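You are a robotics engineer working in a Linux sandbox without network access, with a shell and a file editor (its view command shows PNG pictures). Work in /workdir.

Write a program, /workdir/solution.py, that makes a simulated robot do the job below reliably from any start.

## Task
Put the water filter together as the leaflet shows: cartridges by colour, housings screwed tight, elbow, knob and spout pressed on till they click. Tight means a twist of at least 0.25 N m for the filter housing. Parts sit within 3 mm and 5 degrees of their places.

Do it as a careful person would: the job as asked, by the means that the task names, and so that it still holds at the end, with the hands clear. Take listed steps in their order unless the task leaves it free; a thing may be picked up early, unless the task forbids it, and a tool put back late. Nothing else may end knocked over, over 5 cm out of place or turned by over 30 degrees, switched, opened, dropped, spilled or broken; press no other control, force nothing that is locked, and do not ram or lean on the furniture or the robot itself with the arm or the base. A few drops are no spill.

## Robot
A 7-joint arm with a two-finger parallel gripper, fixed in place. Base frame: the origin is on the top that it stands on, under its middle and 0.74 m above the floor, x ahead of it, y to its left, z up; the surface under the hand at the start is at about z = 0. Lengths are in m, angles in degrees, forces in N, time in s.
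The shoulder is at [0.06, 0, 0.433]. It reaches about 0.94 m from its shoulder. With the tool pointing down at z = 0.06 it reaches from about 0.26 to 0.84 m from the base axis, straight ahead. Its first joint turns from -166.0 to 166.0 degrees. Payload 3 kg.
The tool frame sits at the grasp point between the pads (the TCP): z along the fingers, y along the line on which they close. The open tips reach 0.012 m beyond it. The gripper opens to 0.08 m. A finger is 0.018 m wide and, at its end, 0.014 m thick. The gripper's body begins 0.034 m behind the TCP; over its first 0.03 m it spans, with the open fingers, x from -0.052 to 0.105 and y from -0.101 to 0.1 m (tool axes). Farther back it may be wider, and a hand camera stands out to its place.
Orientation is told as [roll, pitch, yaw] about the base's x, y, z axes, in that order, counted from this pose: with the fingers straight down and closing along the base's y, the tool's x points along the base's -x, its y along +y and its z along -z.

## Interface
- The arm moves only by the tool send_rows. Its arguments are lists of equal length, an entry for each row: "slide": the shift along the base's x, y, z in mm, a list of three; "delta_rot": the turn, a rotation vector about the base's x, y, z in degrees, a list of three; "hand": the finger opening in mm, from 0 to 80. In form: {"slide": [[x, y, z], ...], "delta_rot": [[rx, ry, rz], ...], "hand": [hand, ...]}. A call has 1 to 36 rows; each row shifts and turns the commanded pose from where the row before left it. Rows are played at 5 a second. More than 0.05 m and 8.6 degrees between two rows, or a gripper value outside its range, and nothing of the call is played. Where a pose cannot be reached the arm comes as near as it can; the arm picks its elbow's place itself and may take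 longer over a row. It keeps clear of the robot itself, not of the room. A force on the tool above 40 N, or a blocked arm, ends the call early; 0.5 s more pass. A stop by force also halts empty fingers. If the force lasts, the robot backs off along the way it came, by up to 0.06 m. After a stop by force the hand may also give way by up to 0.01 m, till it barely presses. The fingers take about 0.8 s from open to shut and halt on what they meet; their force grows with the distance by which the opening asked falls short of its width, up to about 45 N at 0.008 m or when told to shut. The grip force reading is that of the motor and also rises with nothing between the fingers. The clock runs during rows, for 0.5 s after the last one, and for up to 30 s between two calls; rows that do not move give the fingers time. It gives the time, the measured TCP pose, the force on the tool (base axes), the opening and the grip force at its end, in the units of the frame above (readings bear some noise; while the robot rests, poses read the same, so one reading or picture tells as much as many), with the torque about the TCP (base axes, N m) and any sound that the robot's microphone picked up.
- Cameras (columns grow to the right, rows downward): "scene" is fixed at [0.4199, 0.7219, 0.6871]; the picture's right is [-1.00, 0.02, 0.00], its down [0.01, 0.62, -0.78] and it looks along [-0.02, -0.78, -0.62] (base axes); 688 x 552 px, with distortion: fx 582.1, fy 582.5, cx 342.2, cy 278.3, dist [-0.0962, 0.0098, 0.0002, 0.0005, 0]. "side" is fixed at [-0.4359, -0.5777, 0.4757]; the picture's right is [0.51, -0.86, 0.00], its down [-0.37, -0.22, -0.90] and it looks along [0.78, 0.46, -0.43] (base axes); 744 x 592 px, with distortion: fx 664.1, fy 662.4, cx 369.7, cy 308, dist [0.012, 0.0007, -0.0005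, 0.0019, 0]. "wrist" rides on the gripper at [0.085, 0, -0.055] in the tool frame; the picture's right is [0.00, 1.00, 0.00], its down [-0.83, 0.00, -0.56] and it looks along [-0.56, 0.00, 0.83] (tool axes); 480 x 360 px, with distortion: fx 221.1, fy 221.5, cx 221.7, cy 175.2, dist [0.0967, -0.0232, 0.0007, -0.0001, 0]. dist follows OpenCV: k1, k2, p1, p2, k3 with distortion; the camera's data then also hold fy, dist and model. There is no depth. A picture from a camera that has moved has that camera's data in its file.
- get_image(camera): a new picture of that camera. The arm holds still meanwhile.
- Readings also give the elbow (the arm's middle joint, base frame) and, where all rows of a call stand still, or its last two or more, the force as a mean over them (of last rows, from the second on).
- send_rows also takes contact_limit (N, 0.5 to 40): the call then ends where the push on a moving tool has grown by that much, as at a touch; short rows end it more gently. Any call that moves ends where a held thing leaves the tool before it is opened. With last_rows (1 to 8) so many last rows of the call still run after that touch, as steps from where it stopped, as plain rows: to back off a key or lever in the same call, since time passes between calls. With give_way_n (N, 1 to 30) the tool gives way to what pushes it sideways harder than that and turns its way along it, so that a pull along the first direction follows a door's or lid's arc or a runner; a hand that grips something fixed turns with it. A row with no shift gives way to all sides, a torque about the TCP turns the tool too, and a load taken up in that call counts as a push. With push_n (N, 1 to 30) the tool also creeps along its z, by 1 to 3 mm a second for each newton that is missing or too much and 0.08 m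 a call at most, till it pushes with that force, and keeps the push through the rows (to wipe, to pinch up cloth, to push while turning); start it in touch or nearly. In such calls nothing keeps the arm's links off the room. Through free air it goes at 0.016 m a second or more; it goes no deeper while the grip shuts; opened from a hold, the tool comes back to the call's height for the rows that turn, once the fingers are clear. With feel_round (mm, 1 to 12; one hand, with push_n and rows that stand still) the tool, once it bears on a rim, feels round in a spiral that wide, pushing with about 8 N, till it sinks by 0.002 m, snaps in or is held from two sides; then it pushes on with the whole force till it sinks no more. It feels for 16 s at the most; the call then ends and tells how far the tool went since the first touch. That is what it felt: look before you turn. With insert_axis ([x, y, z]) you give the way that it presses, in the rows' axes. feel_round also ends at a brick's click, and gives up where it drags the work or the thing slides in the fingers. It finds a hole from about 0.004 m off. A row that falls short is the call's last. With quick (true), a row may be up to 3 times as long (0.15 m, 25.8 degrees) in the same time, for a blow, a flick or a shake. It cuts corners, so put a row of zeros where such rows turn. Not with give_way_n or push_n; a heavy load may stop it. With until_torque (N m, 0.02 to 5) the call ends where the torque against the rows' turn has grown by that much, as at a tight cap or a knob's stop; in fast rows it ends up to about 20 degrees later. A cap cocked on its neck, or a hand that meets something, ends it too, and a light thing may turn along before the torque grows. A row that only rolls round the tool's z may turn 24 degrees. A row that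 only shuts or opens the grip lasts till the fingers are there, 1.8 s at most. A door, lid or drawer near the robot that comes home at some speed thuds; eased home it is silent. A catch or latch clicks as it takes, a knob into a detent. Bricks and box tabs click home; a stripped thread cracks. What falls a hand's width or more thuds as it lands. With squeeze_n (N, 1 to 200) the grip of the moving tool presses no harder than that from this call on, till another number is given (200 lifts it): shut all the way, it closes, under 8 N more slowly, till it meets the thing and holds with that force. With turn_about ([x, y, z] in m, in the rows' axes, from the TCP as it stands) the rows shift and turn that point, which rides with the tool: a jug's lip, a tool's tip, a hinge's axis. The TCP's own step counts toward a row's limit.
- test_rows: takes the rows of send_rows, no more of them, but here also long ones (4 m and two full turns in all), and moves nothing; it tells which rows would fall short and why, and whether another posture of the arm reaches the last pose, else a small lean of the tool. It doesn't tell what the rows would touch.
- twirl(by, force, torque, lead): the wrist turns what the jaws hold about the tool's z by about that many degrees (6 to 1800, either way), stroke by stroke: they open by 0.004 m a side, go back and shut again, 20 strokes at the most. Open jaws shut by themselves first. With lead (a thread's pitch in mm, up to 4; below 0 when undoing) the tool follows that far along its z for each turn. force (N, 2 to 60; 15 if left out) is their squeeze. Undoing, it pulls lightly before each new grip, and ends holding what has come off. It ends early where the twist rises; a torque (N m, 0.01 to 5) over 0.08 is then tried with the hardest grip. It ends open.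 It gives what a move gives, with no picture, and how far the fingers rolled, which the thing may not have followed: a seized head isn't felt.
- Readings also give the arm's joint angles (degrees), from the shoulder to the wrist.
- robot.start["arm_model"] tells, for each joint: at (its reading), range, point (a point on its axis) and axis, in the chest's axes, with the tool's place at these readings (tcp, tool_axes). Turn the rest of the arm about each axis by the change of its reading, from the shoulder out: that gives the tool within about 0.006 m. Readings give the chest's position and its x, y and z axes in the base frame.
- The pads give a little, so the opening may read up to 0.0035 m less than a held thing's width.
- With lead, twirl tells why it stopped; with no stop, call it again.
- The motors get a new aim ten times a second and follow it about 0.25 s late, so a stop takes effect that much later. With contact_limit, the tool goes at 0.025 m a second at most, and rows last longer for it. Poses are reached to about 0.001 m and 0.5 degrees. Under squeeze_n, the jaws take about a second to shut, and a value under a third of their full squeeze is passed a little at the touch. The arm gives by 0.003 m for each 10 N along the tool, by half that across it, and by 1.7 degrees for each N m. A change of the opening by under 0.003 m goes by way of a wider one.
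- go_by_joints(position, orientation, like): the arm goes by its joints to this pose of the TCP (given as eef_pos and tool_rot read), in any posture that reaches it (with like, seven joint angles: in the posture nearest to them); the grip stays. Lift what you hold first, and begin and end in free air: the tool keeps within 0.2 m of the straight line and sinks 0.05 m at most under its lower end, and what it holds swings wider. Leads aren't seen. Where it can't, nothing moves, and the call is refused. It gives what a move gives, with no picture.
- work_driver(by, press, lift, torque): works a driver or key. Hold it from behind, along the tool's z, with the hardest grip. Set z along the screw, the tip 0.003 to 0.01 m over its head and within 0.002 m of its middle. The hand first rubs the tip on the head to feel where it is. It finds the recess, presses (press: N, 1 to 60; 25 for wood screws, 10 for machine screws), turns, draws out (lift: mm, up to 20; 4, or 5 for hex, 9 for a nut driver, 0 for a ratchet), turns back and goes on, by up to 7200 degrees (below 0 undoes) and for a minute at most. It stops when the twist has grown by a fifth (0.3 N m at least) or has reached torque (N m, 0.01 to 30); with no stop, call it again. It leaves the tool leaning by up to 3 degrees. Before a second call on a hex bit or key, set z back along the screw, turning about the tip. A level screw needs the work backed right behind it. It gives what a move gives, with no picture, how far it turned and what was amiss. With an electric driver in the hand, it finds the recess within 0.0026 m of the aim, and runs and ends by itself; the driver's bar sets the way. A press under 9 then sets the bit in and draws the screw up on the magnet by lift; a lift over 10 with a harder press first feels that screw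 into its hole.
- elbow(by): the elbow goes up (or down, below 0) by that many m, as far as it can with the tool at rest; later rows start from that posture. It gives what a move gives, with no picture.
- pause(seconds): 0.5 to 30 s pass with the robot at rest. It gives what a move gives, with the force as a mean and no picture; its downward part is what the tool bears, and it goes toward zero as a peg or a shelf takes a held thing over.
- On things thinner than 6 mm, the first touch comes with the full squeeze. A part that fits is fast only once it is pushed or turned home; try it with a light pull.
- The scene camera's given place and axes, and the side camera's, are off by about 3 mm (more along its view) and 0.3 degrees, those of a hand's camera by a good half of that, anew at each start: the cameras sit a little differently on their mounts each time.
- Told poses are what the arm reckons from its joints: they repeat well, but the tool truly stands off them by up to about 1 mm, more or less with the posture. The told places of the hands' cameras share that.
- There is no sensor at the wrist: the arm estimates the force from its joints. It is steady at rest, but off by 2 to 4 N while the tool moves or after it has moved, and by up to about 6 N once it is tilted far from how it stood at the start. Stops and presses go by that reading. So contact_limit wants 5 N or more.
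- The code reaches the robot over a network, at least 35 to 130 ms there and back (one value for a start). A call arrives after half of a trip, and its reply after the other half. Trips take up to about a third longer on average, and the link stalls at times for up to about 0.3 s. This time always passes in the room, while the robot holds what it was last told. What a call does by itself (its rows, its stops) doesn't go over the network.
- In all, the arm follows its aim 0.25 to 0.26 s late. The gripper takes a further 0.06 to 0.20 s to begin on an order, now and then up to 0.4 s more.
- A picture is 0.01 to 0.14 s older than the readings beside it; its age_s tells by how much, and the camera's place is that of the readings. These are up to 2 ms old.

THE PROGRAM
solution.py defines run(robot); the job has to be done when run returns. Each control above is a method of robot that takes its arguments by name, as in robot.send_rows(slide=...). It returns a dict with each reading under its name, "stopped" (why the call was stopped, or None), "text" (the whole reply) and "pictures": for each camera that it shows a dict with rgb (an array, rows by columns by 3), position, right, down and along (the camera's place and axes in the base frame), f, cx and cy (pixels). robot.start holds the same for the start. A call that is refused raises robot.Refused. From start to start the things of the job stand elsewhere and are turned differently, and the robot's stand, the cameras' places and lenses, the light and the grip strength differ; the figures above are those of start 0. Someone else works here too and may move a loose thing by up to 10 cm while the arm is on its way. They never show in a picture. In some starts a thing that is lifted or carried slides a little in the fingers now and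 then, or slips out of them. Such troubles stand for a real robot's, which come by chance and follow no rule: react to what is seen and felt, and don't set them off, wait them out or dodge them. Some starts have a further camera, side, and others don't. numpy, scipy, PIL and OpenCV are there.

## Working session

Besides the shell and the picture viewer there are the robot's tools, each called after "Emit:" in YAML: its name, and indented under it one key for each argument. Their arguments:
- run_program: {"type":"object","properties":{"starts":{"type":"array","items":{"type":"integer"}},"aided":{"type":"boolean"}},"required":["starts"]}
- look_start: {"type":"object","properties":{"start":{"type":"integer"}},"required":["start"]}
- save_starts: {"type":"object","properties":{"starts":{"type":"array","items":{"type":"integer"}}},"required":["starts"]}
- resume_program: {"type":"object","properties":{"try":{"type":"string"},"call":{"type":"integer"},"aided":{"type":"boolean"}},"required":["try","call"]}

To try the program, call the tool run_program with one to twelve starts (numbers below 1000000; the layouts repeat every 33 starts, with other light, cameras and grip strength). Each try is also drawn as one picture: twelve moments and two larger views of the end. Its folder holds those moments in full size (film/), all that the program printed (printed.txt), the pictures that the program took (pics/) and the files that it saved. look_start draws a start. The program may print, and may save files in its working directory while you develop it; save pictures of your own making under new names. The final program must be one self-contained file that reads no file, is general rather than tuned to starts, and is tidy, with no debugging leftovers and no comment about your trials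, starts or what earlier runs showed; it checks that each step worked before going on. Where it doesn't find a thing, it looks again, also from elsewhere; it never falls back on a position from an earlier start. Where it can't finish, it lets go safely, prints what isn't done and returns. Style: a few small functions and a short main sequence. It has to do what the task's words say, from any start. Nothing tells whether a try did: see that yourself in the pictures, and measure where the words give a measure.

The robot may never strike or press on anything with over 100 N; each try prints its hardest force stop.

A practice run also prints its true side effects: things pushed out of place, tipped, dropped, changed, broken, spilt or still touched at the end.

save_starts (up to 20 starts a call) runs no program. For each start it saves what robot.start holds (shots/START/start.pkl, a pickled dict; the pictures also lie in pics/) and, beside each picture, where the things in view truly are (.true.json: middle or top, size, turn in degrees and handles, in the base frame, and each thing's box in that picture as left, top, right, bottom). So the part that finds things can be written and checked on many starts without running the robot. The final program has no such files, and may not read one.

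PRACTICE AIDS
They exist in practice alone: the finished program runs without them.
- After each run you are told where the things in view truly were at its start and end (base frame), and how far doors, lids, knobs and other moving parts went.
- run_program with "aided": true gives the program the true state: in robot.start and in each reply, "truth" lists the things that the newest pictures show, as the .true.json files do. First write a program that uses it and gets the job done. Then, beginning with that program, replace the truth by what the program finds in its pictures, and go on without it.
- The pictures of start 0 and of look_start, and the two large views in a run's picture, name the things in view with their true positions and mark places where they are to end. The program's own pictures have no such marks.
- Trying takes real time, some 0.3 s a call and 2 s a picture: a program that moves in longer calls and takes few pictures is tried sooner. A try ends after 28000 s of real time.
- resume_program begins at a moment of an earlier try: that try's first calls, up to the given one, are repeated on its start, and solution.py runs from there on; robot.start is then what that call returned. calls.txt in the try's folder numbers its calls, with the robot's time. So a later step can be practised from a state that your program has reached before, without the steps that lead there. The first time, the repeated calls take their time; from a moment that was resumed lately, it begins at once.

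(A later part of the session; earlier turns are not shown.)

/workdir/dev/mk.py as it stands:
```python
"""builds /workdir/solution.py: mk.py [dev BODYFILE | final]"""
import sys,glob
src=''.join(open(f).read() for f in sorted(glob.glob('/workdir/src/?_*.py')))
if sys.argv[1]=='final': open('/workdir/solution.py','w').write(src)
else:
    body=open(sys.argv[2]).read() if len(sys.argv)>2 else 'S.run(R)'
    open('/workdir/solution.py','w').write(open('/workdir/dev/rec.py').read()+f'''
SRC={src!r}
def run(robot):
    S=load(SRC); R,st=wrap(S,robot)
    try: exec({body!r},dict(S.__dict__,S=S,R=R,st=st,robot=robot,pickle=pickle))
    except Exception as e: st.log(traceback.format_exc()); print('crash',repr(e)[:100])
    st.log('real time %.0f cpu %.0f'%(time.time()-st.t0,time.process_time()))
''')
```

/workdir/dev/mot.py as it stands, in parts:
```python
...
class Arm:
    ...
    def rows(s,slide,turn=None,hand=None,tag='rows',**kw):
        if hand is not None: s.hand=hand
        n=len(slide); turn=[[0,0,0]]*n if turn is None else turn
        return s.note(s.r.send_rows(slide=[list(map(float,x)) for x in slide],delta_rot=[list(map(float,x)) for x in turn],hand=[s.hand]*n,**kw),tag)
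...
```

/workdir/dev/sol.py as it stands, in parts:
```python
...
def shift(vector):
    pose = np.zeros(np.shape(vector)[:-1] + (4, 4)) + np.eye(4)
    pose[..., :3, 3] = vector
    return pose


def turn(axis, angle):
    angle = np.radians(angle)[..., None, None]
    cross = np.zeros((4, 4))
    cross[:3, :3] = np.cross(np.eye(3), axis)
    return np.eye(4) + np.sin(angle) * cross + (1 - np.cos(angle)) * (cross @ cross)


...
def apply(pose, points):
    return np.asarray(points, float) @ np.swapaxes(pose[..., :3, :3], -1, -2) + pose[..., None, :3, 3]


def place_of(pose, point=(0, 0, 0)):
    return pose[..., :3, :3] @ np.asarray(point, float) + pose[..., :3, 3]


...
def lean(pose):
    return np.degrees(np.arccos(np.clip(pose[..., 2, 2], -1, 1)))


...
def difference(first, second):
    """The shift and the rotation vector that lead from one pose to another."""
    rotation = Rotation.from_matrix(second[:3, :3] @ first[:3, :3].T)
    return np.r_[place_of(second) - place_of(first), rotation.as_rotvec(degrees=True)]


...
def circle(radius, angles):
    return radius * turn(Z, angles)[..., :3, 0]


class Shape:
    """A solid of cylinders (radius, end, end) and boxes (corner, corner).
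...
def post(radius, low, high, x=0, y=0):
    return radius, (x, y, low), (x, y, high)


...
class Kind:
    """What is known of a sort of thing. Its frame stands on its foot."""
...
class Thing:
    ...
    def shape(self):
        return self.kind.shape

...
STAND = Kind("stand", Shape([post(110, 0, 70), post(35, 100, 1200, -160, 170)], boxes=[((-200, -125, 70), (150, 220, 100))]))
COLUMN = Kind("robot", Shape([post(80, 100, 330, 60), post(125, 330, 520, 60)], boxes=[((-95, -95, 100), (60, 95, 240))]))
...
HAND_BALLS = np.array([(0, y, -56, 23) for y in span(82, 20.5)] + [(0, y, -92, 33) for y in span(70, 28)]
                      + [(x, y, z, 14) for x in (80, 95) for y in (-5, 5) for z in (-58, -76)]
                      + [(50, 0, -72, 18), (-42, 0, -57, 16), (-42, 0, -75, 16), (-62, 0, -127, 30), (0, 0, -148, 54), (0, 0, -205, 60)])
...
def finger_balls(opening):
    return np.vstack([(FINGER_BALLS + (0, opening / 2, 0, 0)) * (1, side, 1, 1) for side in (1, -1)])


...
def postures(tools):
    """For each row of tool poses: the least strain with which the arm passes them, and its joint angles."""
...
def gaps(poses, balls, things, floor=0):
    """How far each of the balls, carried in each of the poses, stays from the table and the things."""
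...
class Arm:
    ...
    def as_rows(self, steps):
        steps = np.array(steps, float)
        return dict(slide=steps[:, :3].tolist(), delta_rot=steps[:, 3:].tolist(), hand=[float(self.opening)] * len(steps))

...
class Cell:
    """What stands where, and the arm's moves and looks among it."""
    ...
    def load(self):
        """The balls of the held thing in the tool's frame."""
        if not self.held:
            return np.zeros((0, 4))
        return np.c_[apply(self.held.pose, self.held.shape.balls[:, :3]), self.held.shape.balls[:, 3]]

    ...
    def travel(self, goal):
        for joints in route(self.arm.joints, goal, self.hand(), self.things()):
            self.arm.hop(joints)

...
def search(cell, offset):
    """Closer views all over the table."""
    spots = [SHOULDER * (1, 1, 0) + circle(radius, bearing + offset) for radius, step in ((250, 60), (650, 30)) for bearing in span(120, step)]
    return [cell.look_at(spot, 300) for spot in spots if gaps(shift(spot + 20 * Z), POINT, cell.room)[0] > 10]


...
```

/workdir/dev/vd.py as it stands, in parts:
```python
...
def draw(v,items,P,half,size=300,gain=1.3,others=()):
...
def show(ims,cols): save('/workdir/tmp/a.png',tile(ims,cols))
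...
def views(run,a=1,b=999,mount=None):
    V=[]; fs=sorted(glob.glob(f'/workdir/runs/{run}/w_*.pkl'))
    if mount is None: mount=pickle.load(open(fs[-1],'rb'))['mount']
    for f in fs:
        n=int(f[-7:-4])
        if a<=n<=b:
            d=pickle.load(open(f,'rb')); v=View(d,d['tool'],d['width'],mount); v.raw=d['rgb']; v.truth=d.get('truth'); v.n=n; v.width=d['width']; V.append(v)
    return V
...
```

```bash
cd /workdir && sed -n 203,300p runs/019_start34/log.txt | cut -c1-190
```

```text
 223.9 #143 go_b dq 4 | p 108.2 -297.0 140.8 r 0 9 140 F -0 0 1 w 79.8
 223.9 #144 view 49
 226.2 #145 go_b dq 2 | p 18.2 -378.3 312.6 r 27 4 133 F 1 -1 1 w 79.8
 230.7 #146 go_b dq 4 | p 27.8 -330.6 252.1 r -15 15 -47 F 0 -1 0 w 79.8
 232.1 #147 go_b dq 1 | p 87.9 -279.6 140.6 r -0 9 -40 F -0 -2 1 w 79.8
 232.1 #148 view 50
 232.1 >> scrutinise  <seal 97.7 -288.8 16.0 lean 0.0 yaw -0.8 L0.66> -> <seal 96.7 -289.9 16.0 lean 0.0 yaw 12.1 L0.59>  (1s)
 232.1 >> is_seated  <seal 96.7 -289.9 16.0 lean 0.0 yaw 12.1 L0.66> 0.0 14.0 32.0 lean 0.0 yaw 0.0 -> False (0s)
 232.1 >> plan_grip  <seal 96.7 -289.9 16.0 lean 0.0 yaw 12.1 L0.66>  -> 23.1 12.5 11.3 lean 15.0 yaw -60.0 4.60 -64.1 16.7 -10.5 161.8 -13.6 15.6 -13.0 (3s)
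 236.6 #149 send 0.0 0.0 0.0 n1 | p 87.7 -279.7 140.5 r 0 9 -40 F 0 -1 1 w 15.6
 238.5 #150 go_b dq 1 | p 131.4 -288.9 109.3 r -0 15 -48 F -1 0 1 w 15.6
 238.5 #152 view 51
 239.9 #153 send -10.8 11.4 -57.6 n3 | p 120.4 -277.6 51.4 r 0 15 -48 F -0 2 1 w 15.6
 239.9 #154 view 52
 241.9 #155 send -4.1 4.8 -23.9 n7 | p 116.3 -272.5 28.3 r 0 15 -48 F 0 0 1 w 15.6
 243.1 #156 send 0.0 0.0 0.0 n1 | p 116.3 -272.5 28.2 r 0 15 -48 F 0 1 1 w 5.6
 244.1 #157 send 0.0 0.0 12.0 n2 | p 116.6 -273.1 40.0 r 0 15 -48 F -1 0 -1 w 5.6
 245.9 #158 send 11.7 -12.8 67.8 n6 | p 128.8 -284.8 107.6 r 0 15 -48 F -2 0 -1 w 5.6
 245.9 >> pick  <seal 96.3 -289.8 16.3 lean 0.2 yaw 12.0 L0.66> 23.1 12.5 11.3 lean 15.0 yaw -60.0 4.60 -64.1 16.7 -10.5 161.8 -13.6 15.6 -13.0  ->  (0s)
 247.6 #159 go_b dq 1 | p 136.8 -303.0 209.0 r -0 15 -50 F 0 -1 -1 w 5.6
 250.3 #160 go_b dq 1 | p 418.0 -165.3 143.0 r 0 15 -24 F -1 -0 0 w 5.6
 250.3 #162 view 53
 250.3 >> refit_base   ->  (0s)
 250.3    base 400.8 -189.7 0.0 lean 0.0 yaw 46.2
 250.3 >> refit_held   ->  (0s)
 250.3    held -3.4 -26.4 14.7 lean 406.8 -189.1 127.8 lean 1.1 yaw 36.3
 252.7 #163 send -16.3 9.2 -64.4 n4 | p 401.7 -155.1 78.7 r -0 14 -24 F -0 0 -0 w 5.6
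 252.7 #164 view 54
 252.7 >> refit_base   ->  (0s)
 252.7    base 401.4 -190.1 0.0 lean 0.0 yaw 46.3
 252.7 >> refit_held   ->  (0s)
 252.7    held -3.2 -26.3 14.1 lean 390.7 -179.0 64.3 lean 0.6 yaw 36.4
 253.7 #165 send 0.5 -1.3 -5.8 n1 | p 402.2 -156.7 72.9 r 0 14 -24 F 0 -0 2 w 5.6
 254.6 #166 send 0.2 0.2 -4.0 n2 | p 403.1 -156.9 69.5 r 0 14 -24 F 0 0 3 w 5.6
 255.8 #167 send -0.7 0.4 -4.6 n3 | p 402.1 -156.1 64.0 r 0 14 -24 F -1 0 2 w 5.6
 255.8 >> lower   ->  (0s)
 256.8 #168 send 0.0 0.0 0.0 n1 | p 402.1 -156.0 64.5 r 0 14 -24 F -1 0 -0 w 10.4
 258.4 #169 send 18.1 -8.2 82.7 n5 | p 420.1 -164.3 147.1 r 0 14 -24 F 1 -1 0 w 10.4
 258.4 >> set_in  0.0 14.0 32.0 lean 0.0 yaw 0.0 -> <seal 391.0 -179.8 50.1 lean 0.1 yaw 35.9 L0.00> (1s)
 259.8 #170 send 0.0 0.0 0.0 n1 | p 420.2 -164.3 147.0 r 0 14 -24 F 0 -1 0 w 80.0
 261.0 #171 go_b dq 1 | p 378.8 -175.3 175.3 r 0 9 -20 F -1 -0 -1 w 80.0
 261.0 #172 view 55
 265.1 #173 go_b dq 0 | p 398.1 -219.5 169.1 r 0 -4 100 F -0 0 0 w 80.0
 265.1 #174 view 56
 265.1 >> refit_base   ->  (0s)
 265.1    base 400.6 -190.4 0.0 lean 0.0 yaw 46.2
 265.1 >> scrutinise  <seal 391.0 -179.8 50.1 lean 0.1 yaw 35.9 L0.00> -> <seal 389.9 -179.4 43.0 lean 20.5 yaw 48.1 L0.85>  (1s)
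 265.1 >> is_seated  <seal 389.9 -179.4 43.0 lean 20.5 yaw 48.1 L0.00> 0.0 14.0 32.0 lean 0.0 yaw 0.0 -> False (0s)
 266.4 #175 send 0.0 0.0 0.0 n1 | p 398.1 -219.5 169.2 r 0 -4 100 F -1 0 0 w 63.0
 269.7 #176 go_b dq 1 | p 390.2 -179.7 136.1 r -0 0 8 F -0 -2 2 w 63.0
 269.7 #178 view 57
 269.7 >> refit_base   ->  (0s)
 269.7    base 400.7 -190.1 0.0 lean 0.0 yaw 46.1
 271.3 #179 send 0.1 -0.1 -60.1 n4 | p 390.1 -180.1 75.5 r 0 0 7 F -0 0 2 w 63.0
 273.5 #180 send 0.2 0.3 -30.0 n8 | p 390.8 -180.1 46.8 r -0 0 8 F 1 0 1 w 63.0
 274.4 #181 send -0.2 -0.3 -1.3 n2 | p 390.6 -180.4 45.1 r 0 0 7 F 0 1 1 w 56.0
 275.4 #182 send 0.0 0.0 0.0 n1 | p 390.6 -180.4 45.1 r 0 0 7 F 0 1 1 w 62.0
 276.4 #183 send 0.0 -0.0 23.4 n2 | p 389.9 -179.7 68.5 r -0 -0 8 F 0 1 -1 w 62.0
 277.4 #184 send 0.0 0.0 0.0 n1 | p 390.1 -179.6 68.5 r -0 -0 8 F -0 1 -1 w 49.0
 279.6 #185 send 0.5 -0.8 -23.0 n8 | p 391.2 -181.6 51.0 r 0 0 8 F -0 1 1 w 48.8 stopped in row 8: F changed by as much as was asked; the commanded pose now lies on the row's line, as far al
 281.0 #186 send -0.6 1.2 79.5 n4 | p 389.9 -179.9 129.9 r 0 -0 8 F -0 0 -0 w 49.0
 281.0 >> coax_seal  <seal 390.6 -180.4 32.0 lean 0.0 yaw 46.1 L0.00> 0.0 14.0 32.0 lean 0.0 yaw 0.0 ->  (0s)
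 282.2 #187 send 0.0 0.0 0.0 n1 | p 390.1 -180.0 129.9 r 0 -0 8 F 0 0 -0 w 80.0
 283.6 #188 go_b dq 1 | p 377.1 -180.2 157.1 r 0 9 0 F 0 0 -1 w 80.0
 283.6 #189 view 58
 286.6 #190 go_b dq 3 | p 397.4 -168.4 157.0 r 0 9 -120 F 0 -1 0 w 80.0
 286.6 #191 view 59
 286.6 >> refit_base   ->  (0s)
 286.6    base 401.2 -190.2 0.0 lean 0.0 yaw 46.2
 286.6 >> scrutinise  <seal 390.6 -180.4 32.0 lean 0.0 yaw 46.1 L0.00> -> <seal 390.8 -177.2 43.7 lean 22.2 yaw 55.8 L0.79>  (1s)
 286.6 >> is_seated  <seal 390.8 -177.2 43.7 lean 22.2 yaw 55.8 L0.00> 0.0 14.0 32.0 lean 0.0 yaw 0.0 -> False (0s)
 288.2 #192 send 0.0 0.0 0.0 n1 | p 397.4 -168.6 157.0 r 0 9 -120 F 0 -1 1 w 65.0
 291.6 #193 go_b dq 1 | p 391.3 -178.7 136.5 r 0 0 9 F 0 0 0 w 65.0
 291.6 #195 view 60
 291.6 >> refit_base   ->  (0s)
 291.6    base 400.5 -190.1 0.0 lean 0.0 yaw 46.1
 293.1 #196 send -1.0 -0.0 -60.5 n4 | p 389.9 -178.2 75.3 r 0 0 9 F 0 -0 2 w 65.0
 295.3 #197 send 0.4 -0.5 -29.8 n8 | p 389.8 -179.2 46.2 r 0 0 9 F -1 -0 2 w 65.0
 296.7 #198 send 0.6 -1.2 -0.7 n3 | p 390.6 -180.3 45.4 r 0 0 9 F -1 2 -0 w 56.0
 297.7 #199 send 0.0 0.0 0.0 n1 | p 390.6 -180.2 45.4 r 0 0 9 F -2 2 -0 w 62.0
 298.7 #200 send -0.2 -0.2 23.1 n2 | p 390.0 -181.6 68.6 r 0 0 9 F 0 1 -0 w 62.0
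 299.6 #201 send 0.0 0.0 0.0 n1 | p 390.4 -180.5 68.5 r 0 0 9 F -0 -0 1 w 49.2
 301.9 #202 send 0.0 0.1 -23.0 n8 | p 390.8 -180.9 50.8 r 0 0 9 F 0 0 2 w 49.0 stopped in row 8: F changed by as much as was asked; the commanded pose now lies on the row's line, as far alon
 303.2 #203 send -0.4 0.5 79.7 n4 | p 390.1 -180.3 130.5 r 0 0 9 F -1 1 -2 w 49.0
 303.2 >> coax_seal  <seal 390.4 -180.4 32.0 lean 0.0 yaw 46.1 L0.00> 0.0 14.0 32.0 lean 0.0 yaw 0.0 ->  (0s)
 304.4 #204 send 0.0 0.0 0.0 n1 | p 390.2 -180.4 130.3 r 0 0 9 F -0 1 -2 w 80.0
 305.8 #205 go_b dq 1 | p 377.5 -180.4 156.9 r 0 9 0 F -0 -1 -0 w 80.0
 305.8 #206 view 61
 308.9 #207 go_b dq 3 | p 397.3 -168.7 157.0 r 0 9 -120 F -1 1 0 w 80.0
 308.9 #208 view 62
 308.9 >> refit_base   ->  (0s)
 308.9    base 401.0 -190.2 0.0 lean 0.0 yaw 46.2
 308.9 >> scrutinise  <seal 390.4 -180.4 32.0 lean 0.0 yaw 46.1 L0.00> -> <seal 390.4 -178.0 43.2 lean 21.4 yaw 48.5 L0.80>  (1s)
 308.9 >> is_seated  <seal 390.4 -178.0 43.2 lean 21.4 yaw 48.5 L0.00> 0.0 14.0 32.0 lean 0.0 yaw 0.0 -> False (0s)
 308.9 TROUBLE the seal does not sit right
 310.7 #209 send -7.1 -11.6 83.9 n5 | p 389.5 -180.5 241.2 r -0 9 -120 F 0 1 0 w 80.0
 310.7 >> back_off  ->  (0s)
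 312.2 #210 go_b dq 4 | p 429.7 -144.0 203.9 r -0 9 -140 F -1 1 2 w 80.0
```

```bash
cd /workdir && ls dev runs | head -150; grep -l "squeeze_n" dev/* 2>/dev/null; grep -h "squeeze" runs/*/calls.txt | cut -c1-200 | head -20
```

```text
dev:
__pycache__
aid.py
aid2.py
b_survey.py
d1.py
ed.py
g1.py
g2.py
g3.py
g4.py
g5.py
g6.py
g7.py
g8.py
kin.py
kin2.py
l1.py
lay.py
lib.py
m1.pkl
m1.py
m2.py
m3.py
m4.py
meas.py
mk.py
mon.sh
mot.py
mounts.pkl
p1.py
p2.py
prof.py
rec.py
sheet.py
show.py
sol.py
sum.sh
t.py
t1.py
t2.py
t3.py
v1.py
vd.py

runs:
003_start0
004_start1
005_start1
006_start1
007_start1
008_start1
009_start1
010_start1
011_start1
011_start100
011_start34
011_start67
012_start1
012_start34
012_start67
012_start9
013_start1
013_start100
013_start133
013_start34
013_start67
014_start0
014_start10
014_start14
014_start16
014_start2
014_start20
014_start26
014_start29
014_start32
014_start9
015_start0
015_start26
015_start29
016_start0
016_start29
017_start1
017_start26
018_start0
018_start14
018_start20
018_start26
018_start3
018_start9
019_start33
019_start34
019_start36
019_start42
019_start47
019_start53
019_start59
019_start60
```

```bash
cd /workdir && head -c 600 runs/006_start1/calls.txt; for r in runs/00[5-9]* runs/01[0-3]*; do echo "== $r $(wc -l < $r/calls.txt)"; head -c 300 $r/printed.txt; done | cut -c1-160 | head -120
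```

```text
1 0.1 s get_image
2 0.1 s test_rows
3 0.1 s test_rows
4 0.2 s test_rows
5 0.9 s send_rows
6 6.7 s go_by_joints
7 8.2 s send_rows
8 8.2 s get_image
9 9.3 s send_rows
10 14.2 s go_by_joints
11 15.4 s send_rows
12 15.4 s get_image
13 16.7 s send_rows
14 20.1 s go_by_joints
15 21.7 s send_rows
16 26.2 s send_rows
17 27.6 s send_rows
18 29.6 s go_by_joints
19 33.1 s send_rows
20 33.9 s send_rows
21 37.3 s send_rows
22 38.9 s send_rows
23 42.1 s go_by_joints
24 43.8 s send_rows
== runs/005_start1 189
== runs/006_start1 24
Traceback (most recent call last):
  File "solution.py", line 12, in run
    R=down== runs/007_start1 50
Traceback (most recent call last):
  File "solution.py", line 10, in run
    over(A== runs/008_start1 154
== runs/009_start1 166
== runs/010_start1 238
Traceback (most recent call last):
  File "solution.py", line 16, in run
    t=W(.1== runs/011_start1 37
Traceback (most recent call last):
  File "solution.py", line 20, in run
    insert== runs/011_start100 37
Traceback (most recent call last):
  File "solution.py", line 20, in run
    insert== runs/011_start34 36
Traceback (most recent call last):
  File "solution.py", line 20, in run
    insert== runs/011_start67 39
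Traceback (most recent call last):
  File "solution.py", line 20, in run
    insert== runs/012_start1 116
== runs/012_start34 117
== runs/012_start67 116
== runs/012_start9 38
== runs/013_start1 36
== runs/013_start100 86
== runs/013_start133 26
== runs/013_start34 50
== runs/013_start67 35
```

```bash
cd /workdir && cat > dev/q1.py <<'E'
from vd import *
V=views('019_start34',55,62)
ims=[]
for v in V: ims.append(draw(v,[],(390.6,-180.4,42),42,260,1.5))
show(ims,4)
E
cd dev && python3 q1.py
```

```text
(no output)
```

View /workdir/tmp/a.png

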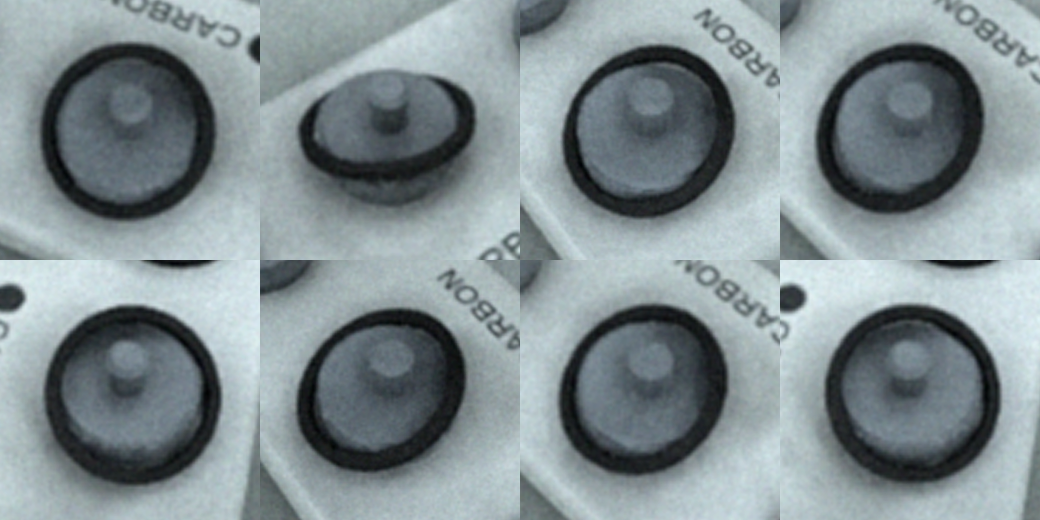

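```bash
cd /workdir && grep -h "TRUE" runs/019_start{33,34,53,59}/log.txt | grep -o "seal[^a-z]*\|[a-z]*ring[^a-z]*" | head -5; grep -h "TRUE" runs/019_start59/log.txt | sed -n '3p;12p' | cut -c1-400; for s in 33 34 47 53 59; do echo $s; grep "is_seated  <seal" runs/019_start$s/log.txt | awk '$7>25{printf "%s/%s/%s  ", $7,$9,$(NF-1)}'; echo; done; grep -h -B3 -A2 "passed its limit" runs/019_start{33,47}/log.txt | cut -c1-170 | head -70
```

```text
seal 362 105 34 
seal 362 105 34 
seal 392 23 34 
seal 331 -242 34 
seal 331 -242 34 
 346.2    TRUE lter base 339 394 32 sing seal 342 481 34 e stopper 193 318 12 sing seal 353 395 34 sing seal 364 310 34
 918.8    TRUE lter base 338 392 32 sing seal 341 479 34 cartridge 342 479 96 e stopper 342 479 146 sing seal 352 394 34 cartridge 353 394 96 e stopper 352 394 146 sing seal 364 309 34 cartridge 363 308 96 e stopper 363 308 146 r housing 341 479 101 r housing 352 394 101 r housing 363 309 109
33
44.0/0.1/False  34.7/0.0/False  35.2/0.0/False  34.7/0.0/False  35.2/0.0/False  34.7/0.0/False  34.2/0.0/True  34.2/0.0/True  34.2/0.0/True  43.1/18.1/False  34.2/0.0/True  34.2/0.0/True  
34
40.5/0.1/False  34.5/0.0/True  34.5/0.0/True  43.0/20.5/False  43.7/22.2/False  43.2/21.4/False  42.2/21.4/False  41.1/14.9/False  41.3/14.8/False  40.3/14.8/False  34.0/0.0/True  34.0/0.0/True  41.1/14.0/False  41.3/15.9/False  41.3/14.2/False  41.8/14.2/False  35.0/0.0/False  34.0/0.0/True  
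47
41.5/14.4/False  33.9/0.0/True  33.9/0.0/True  41.3/15.3/False  33.4/0.0/True  33.4/0.0/True  40.5/0.1/False  41.6/15.7/False  42.9/0.0/False  40.9/10.3/False  40.9/10.3/False  34.0/0.0/True  34.0/0.0/True  
53
34.7/0.4/True  34.7/0.4/True  34.7/0.4/True  41.4/17.1/False  34.6/0.0/True  34.6/0.0/True  42.3/20.2/False  34.1/0.0/True  34.1/0.0/True  
59
42.3/18.6/False  34.0/0.0/True  34.0/0.0/True  42.1/16.9/False  34.0/0.0/True  34.0/0.0/True  41.2/18.0/False  34.0/0.0/True  34.0/0.0/True  
 416.3 #296 send 0.2 0.4 -59.6 n3 | p 392.5 23.5 75.9 r 0 0 23 F 1 0 -0 w 63.1
 418.5 #297 send -0.7 -0.1 -30.7 n8 | p 391.1 23.4 46.3 r 0 -0 23 F 3 0 1 w 63.1
 419.7 #298 send 0.9 -0.3 -1.1 n3 | p 392.2 23.5 45.0 r 0 -0 23 F 3 1 1 w 55.9
 420.9 #299 send 0.0 0.0 0.0 n1 | p 392.1 23.5 45.3 r -0 -0 23 F 1 -1 -0 w 58.1 stopped in row 1: F passed its limit at 40 N (the readings are from after the stop); 
 421.9 #300 send -0.1 -0.4 22.9 n2 | p 392.1 23.6 67.9 r 0 0 23 F 1 -0 -0 w 61.9
 422.9 #301 send 0.0 0.0 0.0 n1 | p 392.1 23.6 67.8 r 0 0 23 F 2 -0 0 w 49.0
--
 458.6 #324 send -24.5 -1.3 -54.6 n3 | p 274.9 -299.0 53.0 r -0 24 3 F 2 0 -1 w 15.2
 458.6 #325 view 89
 460.7 #326 send -10.4 -0.7 -22.8 n7 | p 264.2 -298.9 30.1 r -1 24 3 F 2 -0 0 w 15.2
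 461.7 #327 send 0.0 0.0 0.0 n1 | p 264.3 -300.0 31.4 r -1 24 3 F 3 0 3 w 8.4 stopped in row 1: F passed its limit at 40 N (the readings are from after the stop); 
 462.7 #328 send 0.0 0.0 0.0 n1 | p 264.3 -300.0 31.3 r -1 24 3 F 2 0 0 w 15.6
 462.7 TROUBLE the grip missed the seal
--
 273.4 #191 send -15.6 -19.6 -54.2 n3 | p 366.5 117.0 50.7 r 0 25 50 F -0 -0 1 w 16.0
 273.4 #192 view 61
 275.9 #193 send -6.8 -7.5 -22.5 n7 | p 359.4 109.5 29.0 r -0 25 49 F 1 0 1 w 16.0 stopped in row 7: F changed by as much as was asked; the commanded pose now lies on the
 276.9 #194 send 0.0 0.0 0.0 n1 | p 360.2 109.9 31.2 r -0 25 50 F 2 -1 2 w 8.2 stopped in row 1: F passed its limit at 40 N (the readings are from after the stop); 
 278.3 #195 send 0.0 0.0 0.0 n1 | p 358.3 109.1 30.9 r 0 25 50 F 2 -1 2 w 15.0
 278.3 TROUBLE the grip missed the seal
--
 324.0 #226 send -12.0 -22.6 -53.7 n3 | p 363.8 117.4 51.4 r 0 25 60 F -0 0 3 w 15.6
 324.0 #227 view 70
 326.0 #228 send -5.2 -8.8 -23.0 n7 | p 358.9 108.6 28.3 r -0 24 60 F -1 -1 3 w 15.6
 326.9 #229 send 0.0 0.0 0.0 n1 | p 359.3 108.9 29.7 r -1 25 60 F -0 1 2 w 10.9 stopped in row 1: F passed its limit at 40 N (the readings are from after the stop); 
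 327.7 #230 send 0.0 0.0 0.0 n1 | p 359.1 108.1 28.7 r -1 25 60 F 1 0 1 w 15.6
 327.7 TROUBLE the grip missed the seal
--
 366.7 #257 send -8.5 -22.7 -53.9 n3 | p 363.2 118.0 51.0 r 0 25 69 F -1 1 1 w 15.3
 366.7 #258 view 79
 368.8 #259 send -4.4 -9.9 -22.7 n7 | p 359.0 109.1 28.9 r 0 25 69 F -0 -2 3 w 15.3
 369.9 #260 send 0.0 0.0 0.0 n1 | p 359.1 109.6 31.0 r 0 25 69 F 1 -0 3 w 3.4 stopped in row 1: F passed its limit at 40 N (the readings are from after the stop); 
 370.6 #261 send 0.0 0.0 12.0 n1 | p 359.3 109.3 43.3 r 0 25 69 F 0 -2 1 w 3.4
 372.4 #262 send 10.4 28.0 63.1 n6 | p 369.5 137.6 105.9 r 0 25 69 F 0 -1 2 w 3.4
```

```bash
cd /workdir && grep -B9 "TROUBLE the hand fell" runs/019_start{33,42}/log.txt | cut -d/ -f3- | cut -c1-210; echo; grep -B5 -m1 "REFUSED" runs/019_start36/log.txt | cut -c1-200;  grep -B5 "TROUBLE the arm can" runs/019_start36/log.txt | cut -c1-250; grep -B4 -m1 "REFUSED" runs/019_start42/log.txt | cut -c1-200; grep -B4 "no free way\|no room" runs/019_start{42,47}/log.txt | cut -d/ -f3- | cut -c1-200
```

```text
log.txt- 495.1 #350 send 0.0 0.0 0.0 n1 | p 304.2 -312.9 137.3 r 0 -4 -160 F 4 -0 -1 w 15.6
log.txt- 499.1 #351 go_b dq 4 | p 310.1 -303.0 233.8 r -1 25 5 F 2 2 0 w 15.6
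log.txt- 500.6 #352 go_b dq 1 | p 297.3 -295.9 105.3 r 0 25 10 F 0 1 -0 w 15.6
log.txt- 500.6 #354 view 97
log.txt- 502.1 #355 send -24.6 -2.3 -54.4 n3 | p 271.7 -297.4 51.3 r 0 25 11 F 2 2 -1 w 15.6
log.txt- 502.1 #356 view 98
log.txt- 504.2 #357 send -9.4 -2.8 -23.1 n7 | p 263.4 -301.2 28.6 r -0 25 10 F 4 0 2 w 16.0
log.txt- 505.4 #358 send 0.0 0.0 0.0 n1 | p 264.3 -301.8 31.5 r -0 25 10 F 2 -0 12 w 3.8
log.txt- 506.2 #359 send 0.0 0.0 12.0 n1 | p 263.0 -300.5 39.3 r -0 25 10 F 1 1 -1 w 3.8
log.txt: 506.2 TROUBLE the hand fell short: None
--
log.txt- 150.7 #94 send -8.2 -2.8 -22.9 n7 | p 226.5 163.7 49.5 r -0 20 21 F 2 1 1 w 57.0
log.txt- 152.2 #95 send 0.0 0.0 0.0 n1 | p 227.4 164.1 49.6 r -0 20 21 F 5 -6 2 w 45.7
log.txt- 153.8 #96 send 0.0 0.0 40.0 n4 | p 226.4 164.1 89.9 r -0 20 21 F 2 -1 -17 w 45.6
log.txt- 153.8 >> pick  <base 212.1 161.9 0.0 lean 0.2 yaw -84.1 L0.65> -0.3 15.0 49.4 lean 20.0 yaw -255.0 45.60 37.8 9.8 3.2 165.7 15.5 24.1 5.0  ->  (0s)
log.txt- 155.8 #97 send 54.6 43.0 -0.2 n7 | p 281.9 206.4 89.8 r 0 20 50 F 1 -1 -16 w 45.6
log.txt- 157.2 #98 send -0.9 0.7 -32.1 n4 | p 281.2 208.6 59.0 r -0 20 51 F 2 1 -12 w 45.4
log.txt- 158.8 #99 send 0.0 0.0 -10.0 n5 | p 281.6 209.3 51.1 r 0 20 51 F 4 2 -6 w 45.4
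log.txt- 160.2 #100 send 0.0 0.0 0.0 n1 | p 281.7 209.0 50.8 r -0 20 51 F 3 -1 1 w 53.4
log.txt- 161.8 #101 send 18.3 23.1 79.7 n5 | p 298.9 229.9 126.9 r -0 20 51 F 2 -0 -1 w 53.4
log.txt: 161.8 TROUBLE the hand fell short: None

 249.2 #152 go_b dq 0 | p 222.1 36.0 126.3 r 0 44 40 F 1 -1 -2 w 79.7
 249.2 #153 view 53
 251.1 #154 go_b dq 0 | p 312.6 57.9 159.4 r -5 44 35 F 2 -2 -2 w 79.7
 253.1 #155 go_b dq 1 | p 257.7 -9.6 118.8 r 41 26 104 F 1 -2 -1 w 79.7
 255.0 #156 go_b dq 2 | p 221.0 -5.7 101.7 r 35 -16 144 F -0 -2 -1 w 79.7
 255.0 REFUSED go_by_joints it found no way there; nothing moved
 289.5 #182 go_b dq 2 | p 326.0 -186.8 346.6 r -4 -18 124 F 1 -0 2 w 15.6
 290.9 #183 go_b dq 4 | p 322.2 -169.3 510.2 r -6 -19 128 F -1 -1 1 w 15.6
 295.7 #184 go_b dq 6 | p 270.4 -15.4 193.2 r -4 40 14 F 2 -2 -0 w 15.6
 297.1 #185 go_b dq 1 | p 238.7 -8.6 93.0 r 0 40 18 F -0 -2 -1 w 15.6
 297.1 TEST would fall short: row 1, 2, 3 (row 1: the arm would meet the robot's body; short by 0.018 m and 0.0 degrees; another posture of the arm reaches the last pose)
 297.1 TROUBLE the arm can't reach in this way
 345.1 #222 go_b dq 1 | p 233.7 -191.7 160.3 r 0 -18 120 F -1 -1 0 w 80.0
 345.1 #223 view 90
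 346.9 #224 go_b dq 3 | p 231.9 -220.4 261.0 r 5 -15 118 F 0 1 -0 w 80.0
 348.8 #225 go_b dq 3 | p 185.7 -175.1 164.7 r 15 -32 153 F 2 -2 2 w 80.0
 348.8 REFUSED go_by_joints it found no way there; nothing moved
log.txt- 379.9 >> scrutinise  <seal 174.2 -89.3 16.0 lean 0.0 yaw -5.8 L0.62> -> <seal 174.5 -89.4 16.0 lean 0.0 yaw 4.6 L0.58>  (1s)
log.txt- 379.9 >> is_seated  <seal 174.5 -89.4 16.0 lean 0.0 yaw 4.6 L0.62> -86.0 14.0 32.0 lean 0.0 yaw 0.0 -> False (0s)
log.txt- 379.9 >> plan_grip  <seal 174.5 -89.4 16.0 lean 0.0 yaw 4.6 L0.62>  -> 18.2 19.0 12.4 lean 35.0 yaw -40.0 4.60 -29.4 18.8 -0.9 164.1 6.0 32.2 -1.0 (2s)
log.txt- 383.2 #252 send 0.0 0.0 0.0 n1 | p 346.5 -26.7 211.9 r 0 -18 -160 F 2 -0 1 w 15.8
log.txt: 383.2 TROUBLE there is no free way for the arm
--
log.txt- 630.4    base 233.8 305.3 0.0 lean 0.0 yaw -189.4
log.txt- 630.4 >> scrutinise  <seal 146.9 305.3 41.4 lean 10.3 yaw -207.9 L0.89> -> <seal 146.8 305.6 40.9 lean 10.3 yaw -200.9 L0.80>  (1s)
log.txt- 630.4 >> is_seated  <seal 146.8 305.6 40.9 lean 10.3 yaw -200.9 L0.89> 86.0 14.0 32.0 lean 0.0 yaw 0.0 -> False (0s)
log.txt- 631.7 #441 send 0.0 0.0 0.0 n1 | p 188.3 305.7 160.1 r -0 -4 -180 F 0 -2 2 w 61.9
log.txt: 631.7 TROUBLE there is no room to work over the base
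--
log.txt- 794.4 >> scrutinise  <stopper 275.6 6.8 8.0 lean 0.0 yaw -4.0 L0.58> -> <stopper 274.5 6.3 8.0 lean 0.0 yaw -2.6 L0.54>  (1s)
log.txt- 794.4 >> is_seated  <stopper 274.5 6.3 8.0 lean 0.0 yaw -2.6 L0.58> -86.0 14.0 133.5 lean 0.0 yaw 0.0 -> False (0s)
log.txt- 794.4 >> plan_grip  <stopper 274.5 6.3 8.0 lean 0.0 yaw -2.6 L0.58>  -> 0.6 0.5 28.8 lean 15.0 yaw -140.0 13.40 -20.5 11.9 16.5 169.6 -52.3 16.8 -169.0 (1s)
log.txt- 797.8 #569 send 0.0 0.0 0.0 n1 | p 334.5 -94.3 162.1 r -0 -18 120 F -1 -1 1 w 24.1
log.txt: 797.8 TROUBLE there is no free way for the arm
```

```bash
cd /workdir && cat > dev/x1.py <<'E'
cell=S.Cell(R); arm=cell.arm
rng=np.random.default_rng(int(abs(robot.start['eef_pos'][0])*1e4))
out=[]
for bearing in (-60,0,60):
    home=shift((60,0,330))@turn(Z,bearing)@shift((380,0,0))@turn(Y,180)
    for roll in (0,):
        cell.travel(postures(home[None,None])[1][0,0])
        for i in range(130):
            b=bearing+rng.uniform(-30,30); z=rng.uniform(25,260); yaw=rng.uniform(-150,150); tilt=rng.uniform(0,45); td=rng.uniform(-90,90)
            Rm=turn(Z,b+td)@turn(Y,tilt)@turn(Z,yaw-td)@turn(Y,180)
            P=[shift(SHOULDER*(1,1,0)+circle(r,b)+z*Z)@Rm for r in np.arange(380,60,-10)]
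            steps=[difference(a,c) for a,c in zip([arm.tool,*P],P)]
            try: t=robot.test_rows(**arm.as_rows(steps))['text']
            except robot.Refused as e: t='refused '+str(e)
            out.append((np.array(P),t,arm.joints))
pickle.dump(out,open('tests.pkl','wb'))
E
python3 dev/mk.py dev dev/x1.py
```

```text
(no output)
```

Emit:
run_program:
  starts: [1,2]

```text
start 1: the program ran to its end; ended at 27 s after 395 calls; force stops 0; side effects: none; picture: runs/020_start1/film.png
truly, at the start (base frame, m): filter base middle [0.4, -0.191, 0.032], turned 46.0 degrees; housing seal middle [0.037, -0.222, 0.018], turned -138.0 degrees; white sediment cartridge middle [0.608, -0.033, 0.048], turned 156.0 degrees; cartridge stopper middle [0.247, -0.393, 0.012], turned -5.0 degrees; housing seal middle [0.097, -0.289, 0.018], turned -138.0 degrees; black carbon cartridge middle [0.633, 0.058, 0.048], turned -162.0 degrees; cartridge stopper middle [0.246, -0.573, 0.012], turned 1.0 degrees; housing seal middle [0.156, -0.357, 0.018], turned -138.0 degrees; orange ceramic cartridge middle [0.376, 0.097, 0.048], turned -55.0 degrees; cartridge stopper middle [0.017, -0.558, 0.012], turned -143.0 degrees; inlet screen middle [0.27, -0.12, 0.014], turned -92.0 degrees; filter housing middle [0.429, 0.255, 0.065], turned -166.0 degrees; filter housing middle [0.528, 0.112, 0.065], turned -107.0 degrees; filter housing middle [0.711, 0.015, 0.065], turned 128.0 degrees; inlet elbow middle [-0.044, -0.472, 0.018], turned 50.0 degrees; swan neck spout middle [0.099, -0.428, 0.102], turned 131.0 degrees
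truly, at the end (base frame, m): filter base middle [0.4, -0.191, 0.032], turned 46.0 degrees; housing seal middle [0.037, -0.222, 0.018], turned -138.0 degrees; white sediment cartridge middle [0.608, -0.033, 0.048], turned 156.0 degrees; cartridge stopper middle [0.247, -0.393, 0.012], turned -5.0 degrees; housing seal middle [0.097, -0.289, 0.018], turned -138.0 degrees; black carbon cartridge middle [0.633, 0.058, 0.048], turned -162.0 degrees; cartridge stopper middle [0.246, -0.573, 0.012], turned 1.0 degrees; housing seal middle [0.156, -0.357, 0.018], turned -138.0 degrees; orange ceramic cartridge middle [0.376, 0.097, 0.048], turned -55.0 degrees; cartridge stopper middle [0.017, -0.558, 0.012], turned -143.0 degrees; inlet screen middle [0.27, -0.12, 0.014], turned -92.0 degrees; filter housing middle [0.429, 0.255, 0.065], turned -166.0 degrees; filter housing middle [0.528, 0.112, 0.065], turned -107.0 degrees; filter housing middle [0.711, 0.015, 0.065], turned 128.0 degrees; inlet elbow middle [-0.044, -0.472, 0.018], turned 50.0 degrees; swan neck spout middle [0.099, -0.428, 0.102], turned 131.0 degrees

start 2: the program ran to its end; ended at 49 s after 396 calls; force stops 0; side effects: none; picture: runs/020_start2/film.png
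truly, at the start (base frame, m): filter base middle [0.336, -0.047, 0.032], turned -127.0 degrees; housing seal middle [0.122, -0.196, 0.018], turned -135.0 degrees; white sediment cartridge middle [0.546, -0.077, 0.048], turned -122.0 degrees; cartridge stopper middle [0.318, -0.485, 0.012], turned 34.0 degrees; housing seal middle [0.186, -0.26, 0.018], turned -135.0 degrees; black carbon cartridge middle [0.642, 0.035, 0.048], turned -141.0 degrees; cartridge stopper middle [0.435, -0.116, 0.012], turned -164.0 degrees; housing seal middle [0.25, -0.323, 0.018], turned -135.0 degrees; orange ceramic cartridge middle [0.471, 0.233, 0.048], turned -111.0 degrees; cartridge stopper middle [0.096, -0.373, 0.02], turned 28.0 degrees; inlet screen middle [-0.033, -0.389, 0.014], turned 112.0 degrees; filter housing middle [0.575, 0.258, 0.065], turned 38.0 degrees; filter housing middle [0.618, 0.131, 0.065], turned -158.0 degrees; filter housing middle [0.721, 0.074, 0.065], turned 141.0 degrees; inlet elbow middle [-0.005, -0.303, 0.025], turned -32.0 degrees; swan neck spout middle [0.196, -0.398, 0.102], turned 135.0 degrees
truly, at the end (base frame, m): filter base middle [0.336, -0.047, 0.032], turned -127.0 degrees; housing seal middle [0.122, -0.196, 0.018], turned -135.0 degrees; white sediment cartridge middle [0.546, -0.077, 0.048], turned -122.0 degrees; cartridge stopper middle [0.318, -0.485, 0.012], turned 34.0 degrees; housing seal middle [0.186, -0.26, 0.018], turned -135.0 degrees; black carbon cartridge middle [0.642, 0.035, 0.048], turned -141.0 degrees; cartridge stopper middle [0.435, -0.116, 0.012], turned -164.0 degrees; housing seal middle [0.25, -0.323, 0.018], turned -135.0 degrees; orange ceramic cartridge middle [0.471, 0.233, 0.048], turned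 -111.0 degrees; cartridge stopper middle [0.096, -0.373, 0.02], turned 28.0 degrees; inlet screen middle [-0.033, -0.389, 0.014], turned 112.0 degrees; filter housing middle [0.575, 0.258, 0.065], turned 38.0 degrees; filter housing middle [0.618, 0.131, 0.065], turned -158.0 degrees; filter housing middle [0.721, 0.074, 0.065], turned 141.0 degrees; inlet elbow middle [-0.005, -0.303, 0.025], turned -32.0 degrees; swan neck spout middle [0.196, -0.398, 0.102], turned 135.0 degrees
```

```bash
cd /workdir/dev && cat > q2.py <<'E'
from vd import *
from collections import Counter
D=[d for s in (1,2) for d in pickle.load(open(f'/workdir/runs/020_start{s}/tests.pkl','rb'))]
print(D[0][1]); 
C=Counter(); rows=[]
for P,t,j in D:
    m=re.search(r'\(row (\d+): ([^;]*);',t)
    if not m: C[t[:40]]+=1; continue
    C[re.sub(r'\d','',m[2])]+=1
    k=int(m[1])-1
    if 'body' in m[2] and k>0: rows.append((P[k],P[k-1]))
print(C)
bad=np.array([r[0] for r in rows]); ok=np.array([r[1] for r in rows])
st,co=Thing(STAND,np.eye(4)),Thing(COLUMN,np.eye(4))
B=np.vstack([finger_balls(80),HAND_BALLS])
g=gaps(bad,B,[st,co],-500); 
print(np.percentile(g.min(1),[0,5,25,50,75,90,95,100]))
np.savez('../tmp/body.npz',bad=bad,ok=ok)
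idx=g.argmin(1); c=apply(bad,B[:,:3])[np.arange(len(bad)),idx]
for i in np.argsort(-g.min(1))[:300:12]: print(round(g[i].min()),B[idx[i]],c[i].round(),place_of(bad[i]).round(),round(180-lean(bad[i])))
E
python3 q2.py
```

```text
would fall short: row 21, 22, 23, 24, 25, 26, 27, 28, 29, 30, 31, 32 (row 21: joint 2, 4 at its end (1 is at the shoulder); short by 0.007 m and 0.0 degrees; no clear posture reaches the last pose from here)
Counter({"the arm would meet the robot's body": 471, 'joint  at its end ( is at the shoulder)': 215, 'joint ,  at its end ( is at the shoulder)': 94})
[-50.44 -15.83  -6.29   0.88  12.06  34.17  48.91  72.37]
72 [  0.  70. -92.  33.] [217. 161. 295.] [288. 145. 205.] 3
56 [  0. -70. -92.  33.] [106. 195. 282.] [160. 240. 191.] 25
48 [  0. -70. -92.  33.] [146. 176. 290.] [100. 196. 186.] 21
40 [  0.  70. -92.  33.] [ 50. 198. 332.] [ 71. 260. 236.] 5
34 [  0. -70. -92.  33.] [230.  89. 325.] [218. 167. 241.] 20
26 [  9.  -53.   12.3   0. ] [151. 158. 126.] [200. 170. 148.] 27
21 [  0.  70. -92.  33.] [134. 162. 320.] [194. 149. 222.] 20
18 [  0. -82. -56.  23.] [181.   4. 144.] [208.  60.  67.] 19
15 [  0.  82. -56.  23.] [172.  37. 180.] [246.  37. 115.] 7
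13 [ 95.   5. -58.  14.] [204. -47. 326.] [285. -49. 249.] 19
12 [ 9.  53.  12.3  0. ] [133.  56. 208.] [175.  80. 182.] 44
11 [  0. -82. -56.  23.] [172. -21. 125.] [200. -96.  67.] 14
10 [ -62.    0. -127.   30.] [139. -90. 205.] [179. -92.  70.] 10
9 [ 9.  53.  12.3  0. ] [159. -66.  77.] [ 186. -114.   75.] 15
6 [  0.  70. -92.  33.] [ 33. 162. 324.] [ 95. 187. 230.] 26
5 [  0.  82. -56.  23.] [211.  24. 326.] [275.  49. 254.] 14
4 [ -9.  -53.   12.3   0. ] [ 96. 207. 104.] [ 97. 176. 150.] 44
3 [  0.  56. -23.  10.] [ 134. -138.   92.] [ 155. -176.   49.] 27
2 [-9.  53.  12.3  0. ] [  94. -127.   83.] [ 133. -164.   94.] 23
1 [  0. -56. -23.  10.] [  79. -136.   68.] [ 138. -128.   55.] 29
0 [ 95.  -5. -76.  14.] [169. -54. 316.] [160. -83. 198.] 38
-1 [ 9.  40.  12.3  0. ] [149.  91.  98.] [175. 125. 102.] 45
-2 [   0.    0. -205.   60.] [201. 117. 348.] [195. 119. 143.] 2
-2 [  0.  82. -56.  23.] [147. 116. 327.] [208. 149. 256.] 16
-3 [ -2.  -47.    4.5   7. ] [ 154. -122.   90.] [ 191. -137.   65.] 38
```

```bash
cd /workdir/dev && cat > q3.py <<'E'
from vd import *
D=[d for s in (1,2) for d in pickle.load(open(f'/workdir/runs/020_start{s}/tests.pkl','rb'))]
P=np.array([d[0] for d in D]); M=[re.search(r'\(row (\d+): ([^;]*);',d[1]) for d in D]
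K=np.array([int(m[1])-1 for m in M]); body=np.array(['body' in m[2] for m in M]); z=P[:,0,2,3]
s,j=postures(P.reshape(-1,1,4,4)); s=s.reshape(P.shape[:2]); j=j.reshape(*P.shape[:2],7)
B=np.vstack([finger_balls(80),HAND_BALLS])
def ev(room,q4=999,name=''):
    g=gaps(P,B,room,-500).min(-1); blk=(g<3)|(s>=100)|(j[...,3]>q4); mine=blk.argmax(1)
    d=(K-mine)*10
    for lo,hi in((0,80),(80,160),(160,300)):
        k=body&(z>lo)&(z<=hi)&(K>0); print(name,lo,k.sum(),np.percentile(d[k],[0,2,5,10,25,50,75,90]),'unsafe %.2f'%(d[k]<0).mean())
    return d
st=Thing(STAND,np.eye(4))
d=ev([st,Thing(COLUMN,np.eye(4))])
for i in np.flatnonzero(body&(d<0)&(z<160))[:25]:
    g=gaps(P[i,K[i]],B,[st,Thing(COLUMN,np.eye(4))],-500); b=g.argmin()
    print(d[i],round(g[b]),B[b],place_of(P[i,K[i]],B[b,:3]).round(),j[i,K[i]].round())
for r1,r2,bx in((100,140,80),(105,150,100),(95,140,110)):
    col=Kind('r',Shape([post(r1,100,330,60),post(r2,300,520,60)],boxes=[((-95,-bx,70),(165,bx,140))]))
    ev([st,Thing(col,np.eye(4))],name=str((r1,r2,bx)))
E
python3 q3.py
```

```text
 0 177 [-20.  -14.8 -10.  -10.    0.   10.   10.   20. ] unsafe 0.18
 80 164 [-110.  -30.  -20.  -20.  -10.    0.   10.   30.] unsafe 0.32
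 160 126 [-40.  -20.  -17.5 -10.  -10.    0.   10.   30. ] unsafe 0.29
-10 8 [ -9.  -53.   12.3   0. ] [110. -72. 165.] [ 33.  67. -73. 171.  79.  91.  65.]
-10 4 [ 95.  -5. -58.  14.] [  97. -143.   91.] [-94.  42.   2. 169.  -2. -30.  23.]
-10 6 [  0. -82. -56.  23.] [ 110. -144.  123.] [-29.  37. -15. 165.  14.   4.  71.]
-10 9 [ 9.  53.  12.3  0. ] [159. -66.  77.] [-58.  29.  -9. 167. -87.  -2.  -1.]
-10 3 [  0.  56. -23.  10.] [ 134. -138.   92.] [-21.  34. -19. 166.  12.   7. -91.]
-10 12 [ -9.  -40.   12.3   0. ] [154. -84. 112.] [-129.   39.   59.  172.  -79.   44.  113.]
-10 6 [ 95.   5. -58.  14.] [124. -77. 155.] [-33.  29.   6. 168.  81.  -5. -55.]
-30 14 [-9.  53.  12.3  0. ] [163.  51. 105.] [ 23.  12.   2. 172. -51.  34.  -1.]
-20 17 [  0. -82. -56.  23.] [180. -13. 199.] [ 74.  44. -63. 170.  70.  54.  77.]
-10 15 [  0.  82. -56.  23.] [172.  37. 180.] [ 42.  27. -49. 172. -82. -21. -13.]
-10 16 [  0.  70. -92.  33.] [184.  34. 203.] [-15.  32. -16. 172. -76. -22. -13.]
-10 11 [  0.  82. -56.  23.] [178. -36. 120.] [ -38.   39.   27.  172.   40.  -29. -121.]
-10 10 [ 95.   5. -58.  14.] [164.  -1. 233.] [-30.  16.  42. 172. -33.  44.  -1.]
-10 4 [  0. -82. -56.  23.] [134. -77. 148.] [-58.  31. -12. 172. -73. -20. 113.]
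-60 39 [  9.  -53.   12.3   0. ] [180.  84. 125.] [  36.    6.   -1.  170.  -36.   43. -175.]
-10 11 [-9.  53.  12.3  0. ] [161. -26.  83.] [ 18.  28.  -8. 168. -62.  21. -67.]
-10 10 [  0.  82. -56.  23.] [167.  37. 138.] [ 10.  18.  -8. 170. -65.  32.  17.]
-10 12 [  0.  82. -56.  23.] [171.  27. 153.] [  27.   31.   15.  169.   79.  -19. -133.]
-10 3 [ 95.   5. -58.  14.] [157.   9. 202.] [-59.  21.  45. 172. -62.  31.  41.]
-10 10 [  9.  -53.   12.3   0. ] [149. -12. 120.] [-14.  21.  21. 170. -49.  35. 101.]
-10 10 [ -9.  -53.   12.3   0. ] [160.  82.  99.] [-61.  58.  70. 169. -74.  90. -73.]
-10 6 [  0.  82. -56.  23.] [163. -50. 126.] [  42.   44.  -15.  167.   65.   -4. -115.]
-30 4 [  0. -82. -56.  23.] [155. 136. 126.] [  63.   23.  -13.  162.  -51.   38. -169.]
-20 16 [-9.  53.  12.3  0. ] [148. -37. 171.] [-105.   54.   71.  167.  -62.   78.  -91.]
-10 10 [  0. -82. -56.  23.] [156.  65. 133.] [-37.  50.  49. 172.  50. -30.  41.]
(100, 140, 80) 0 177 [-10. -10.   0.   0.  10.  10.  20.  30.] unsafe 0.04
(100, 140, 80) 80 164 [-110.   -17.4    0.     0.    10.    10.    20.    40. ] unsafe 0.04
(100, 140, 80) 160 126 [-40. -15. -10. -10.   0.  10.  30.  70.] unsafe 0.18
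(105, 150, 100) 0 177 [-10. -10.   0.   0.  10.  20.  30.  40.] unsafe 0.03
(105, 150, 100) 80 164 [-110.   -17.4    0.     0.    10.    20.    30.    40. ] unsafe 0.04
(105, 150, 100) 160 126 [-20. -10. -10. -10.   0.  10.  40.  80.] unsafe 0.13
(95, 140, 110) 0 177 [-10. -10.   0.   0.  10.  20.  30.  40.] unsafe 0.03
(95, 140, 110) 80 164 [-100.   -10.    -8.5    0.    10.    10.    30.    47. ] unsafe 0.05
(95, 140, 110) 160 126 [-40. -15. -10. -10.   0.  10.  30.  70.] unsafe 0.18
```

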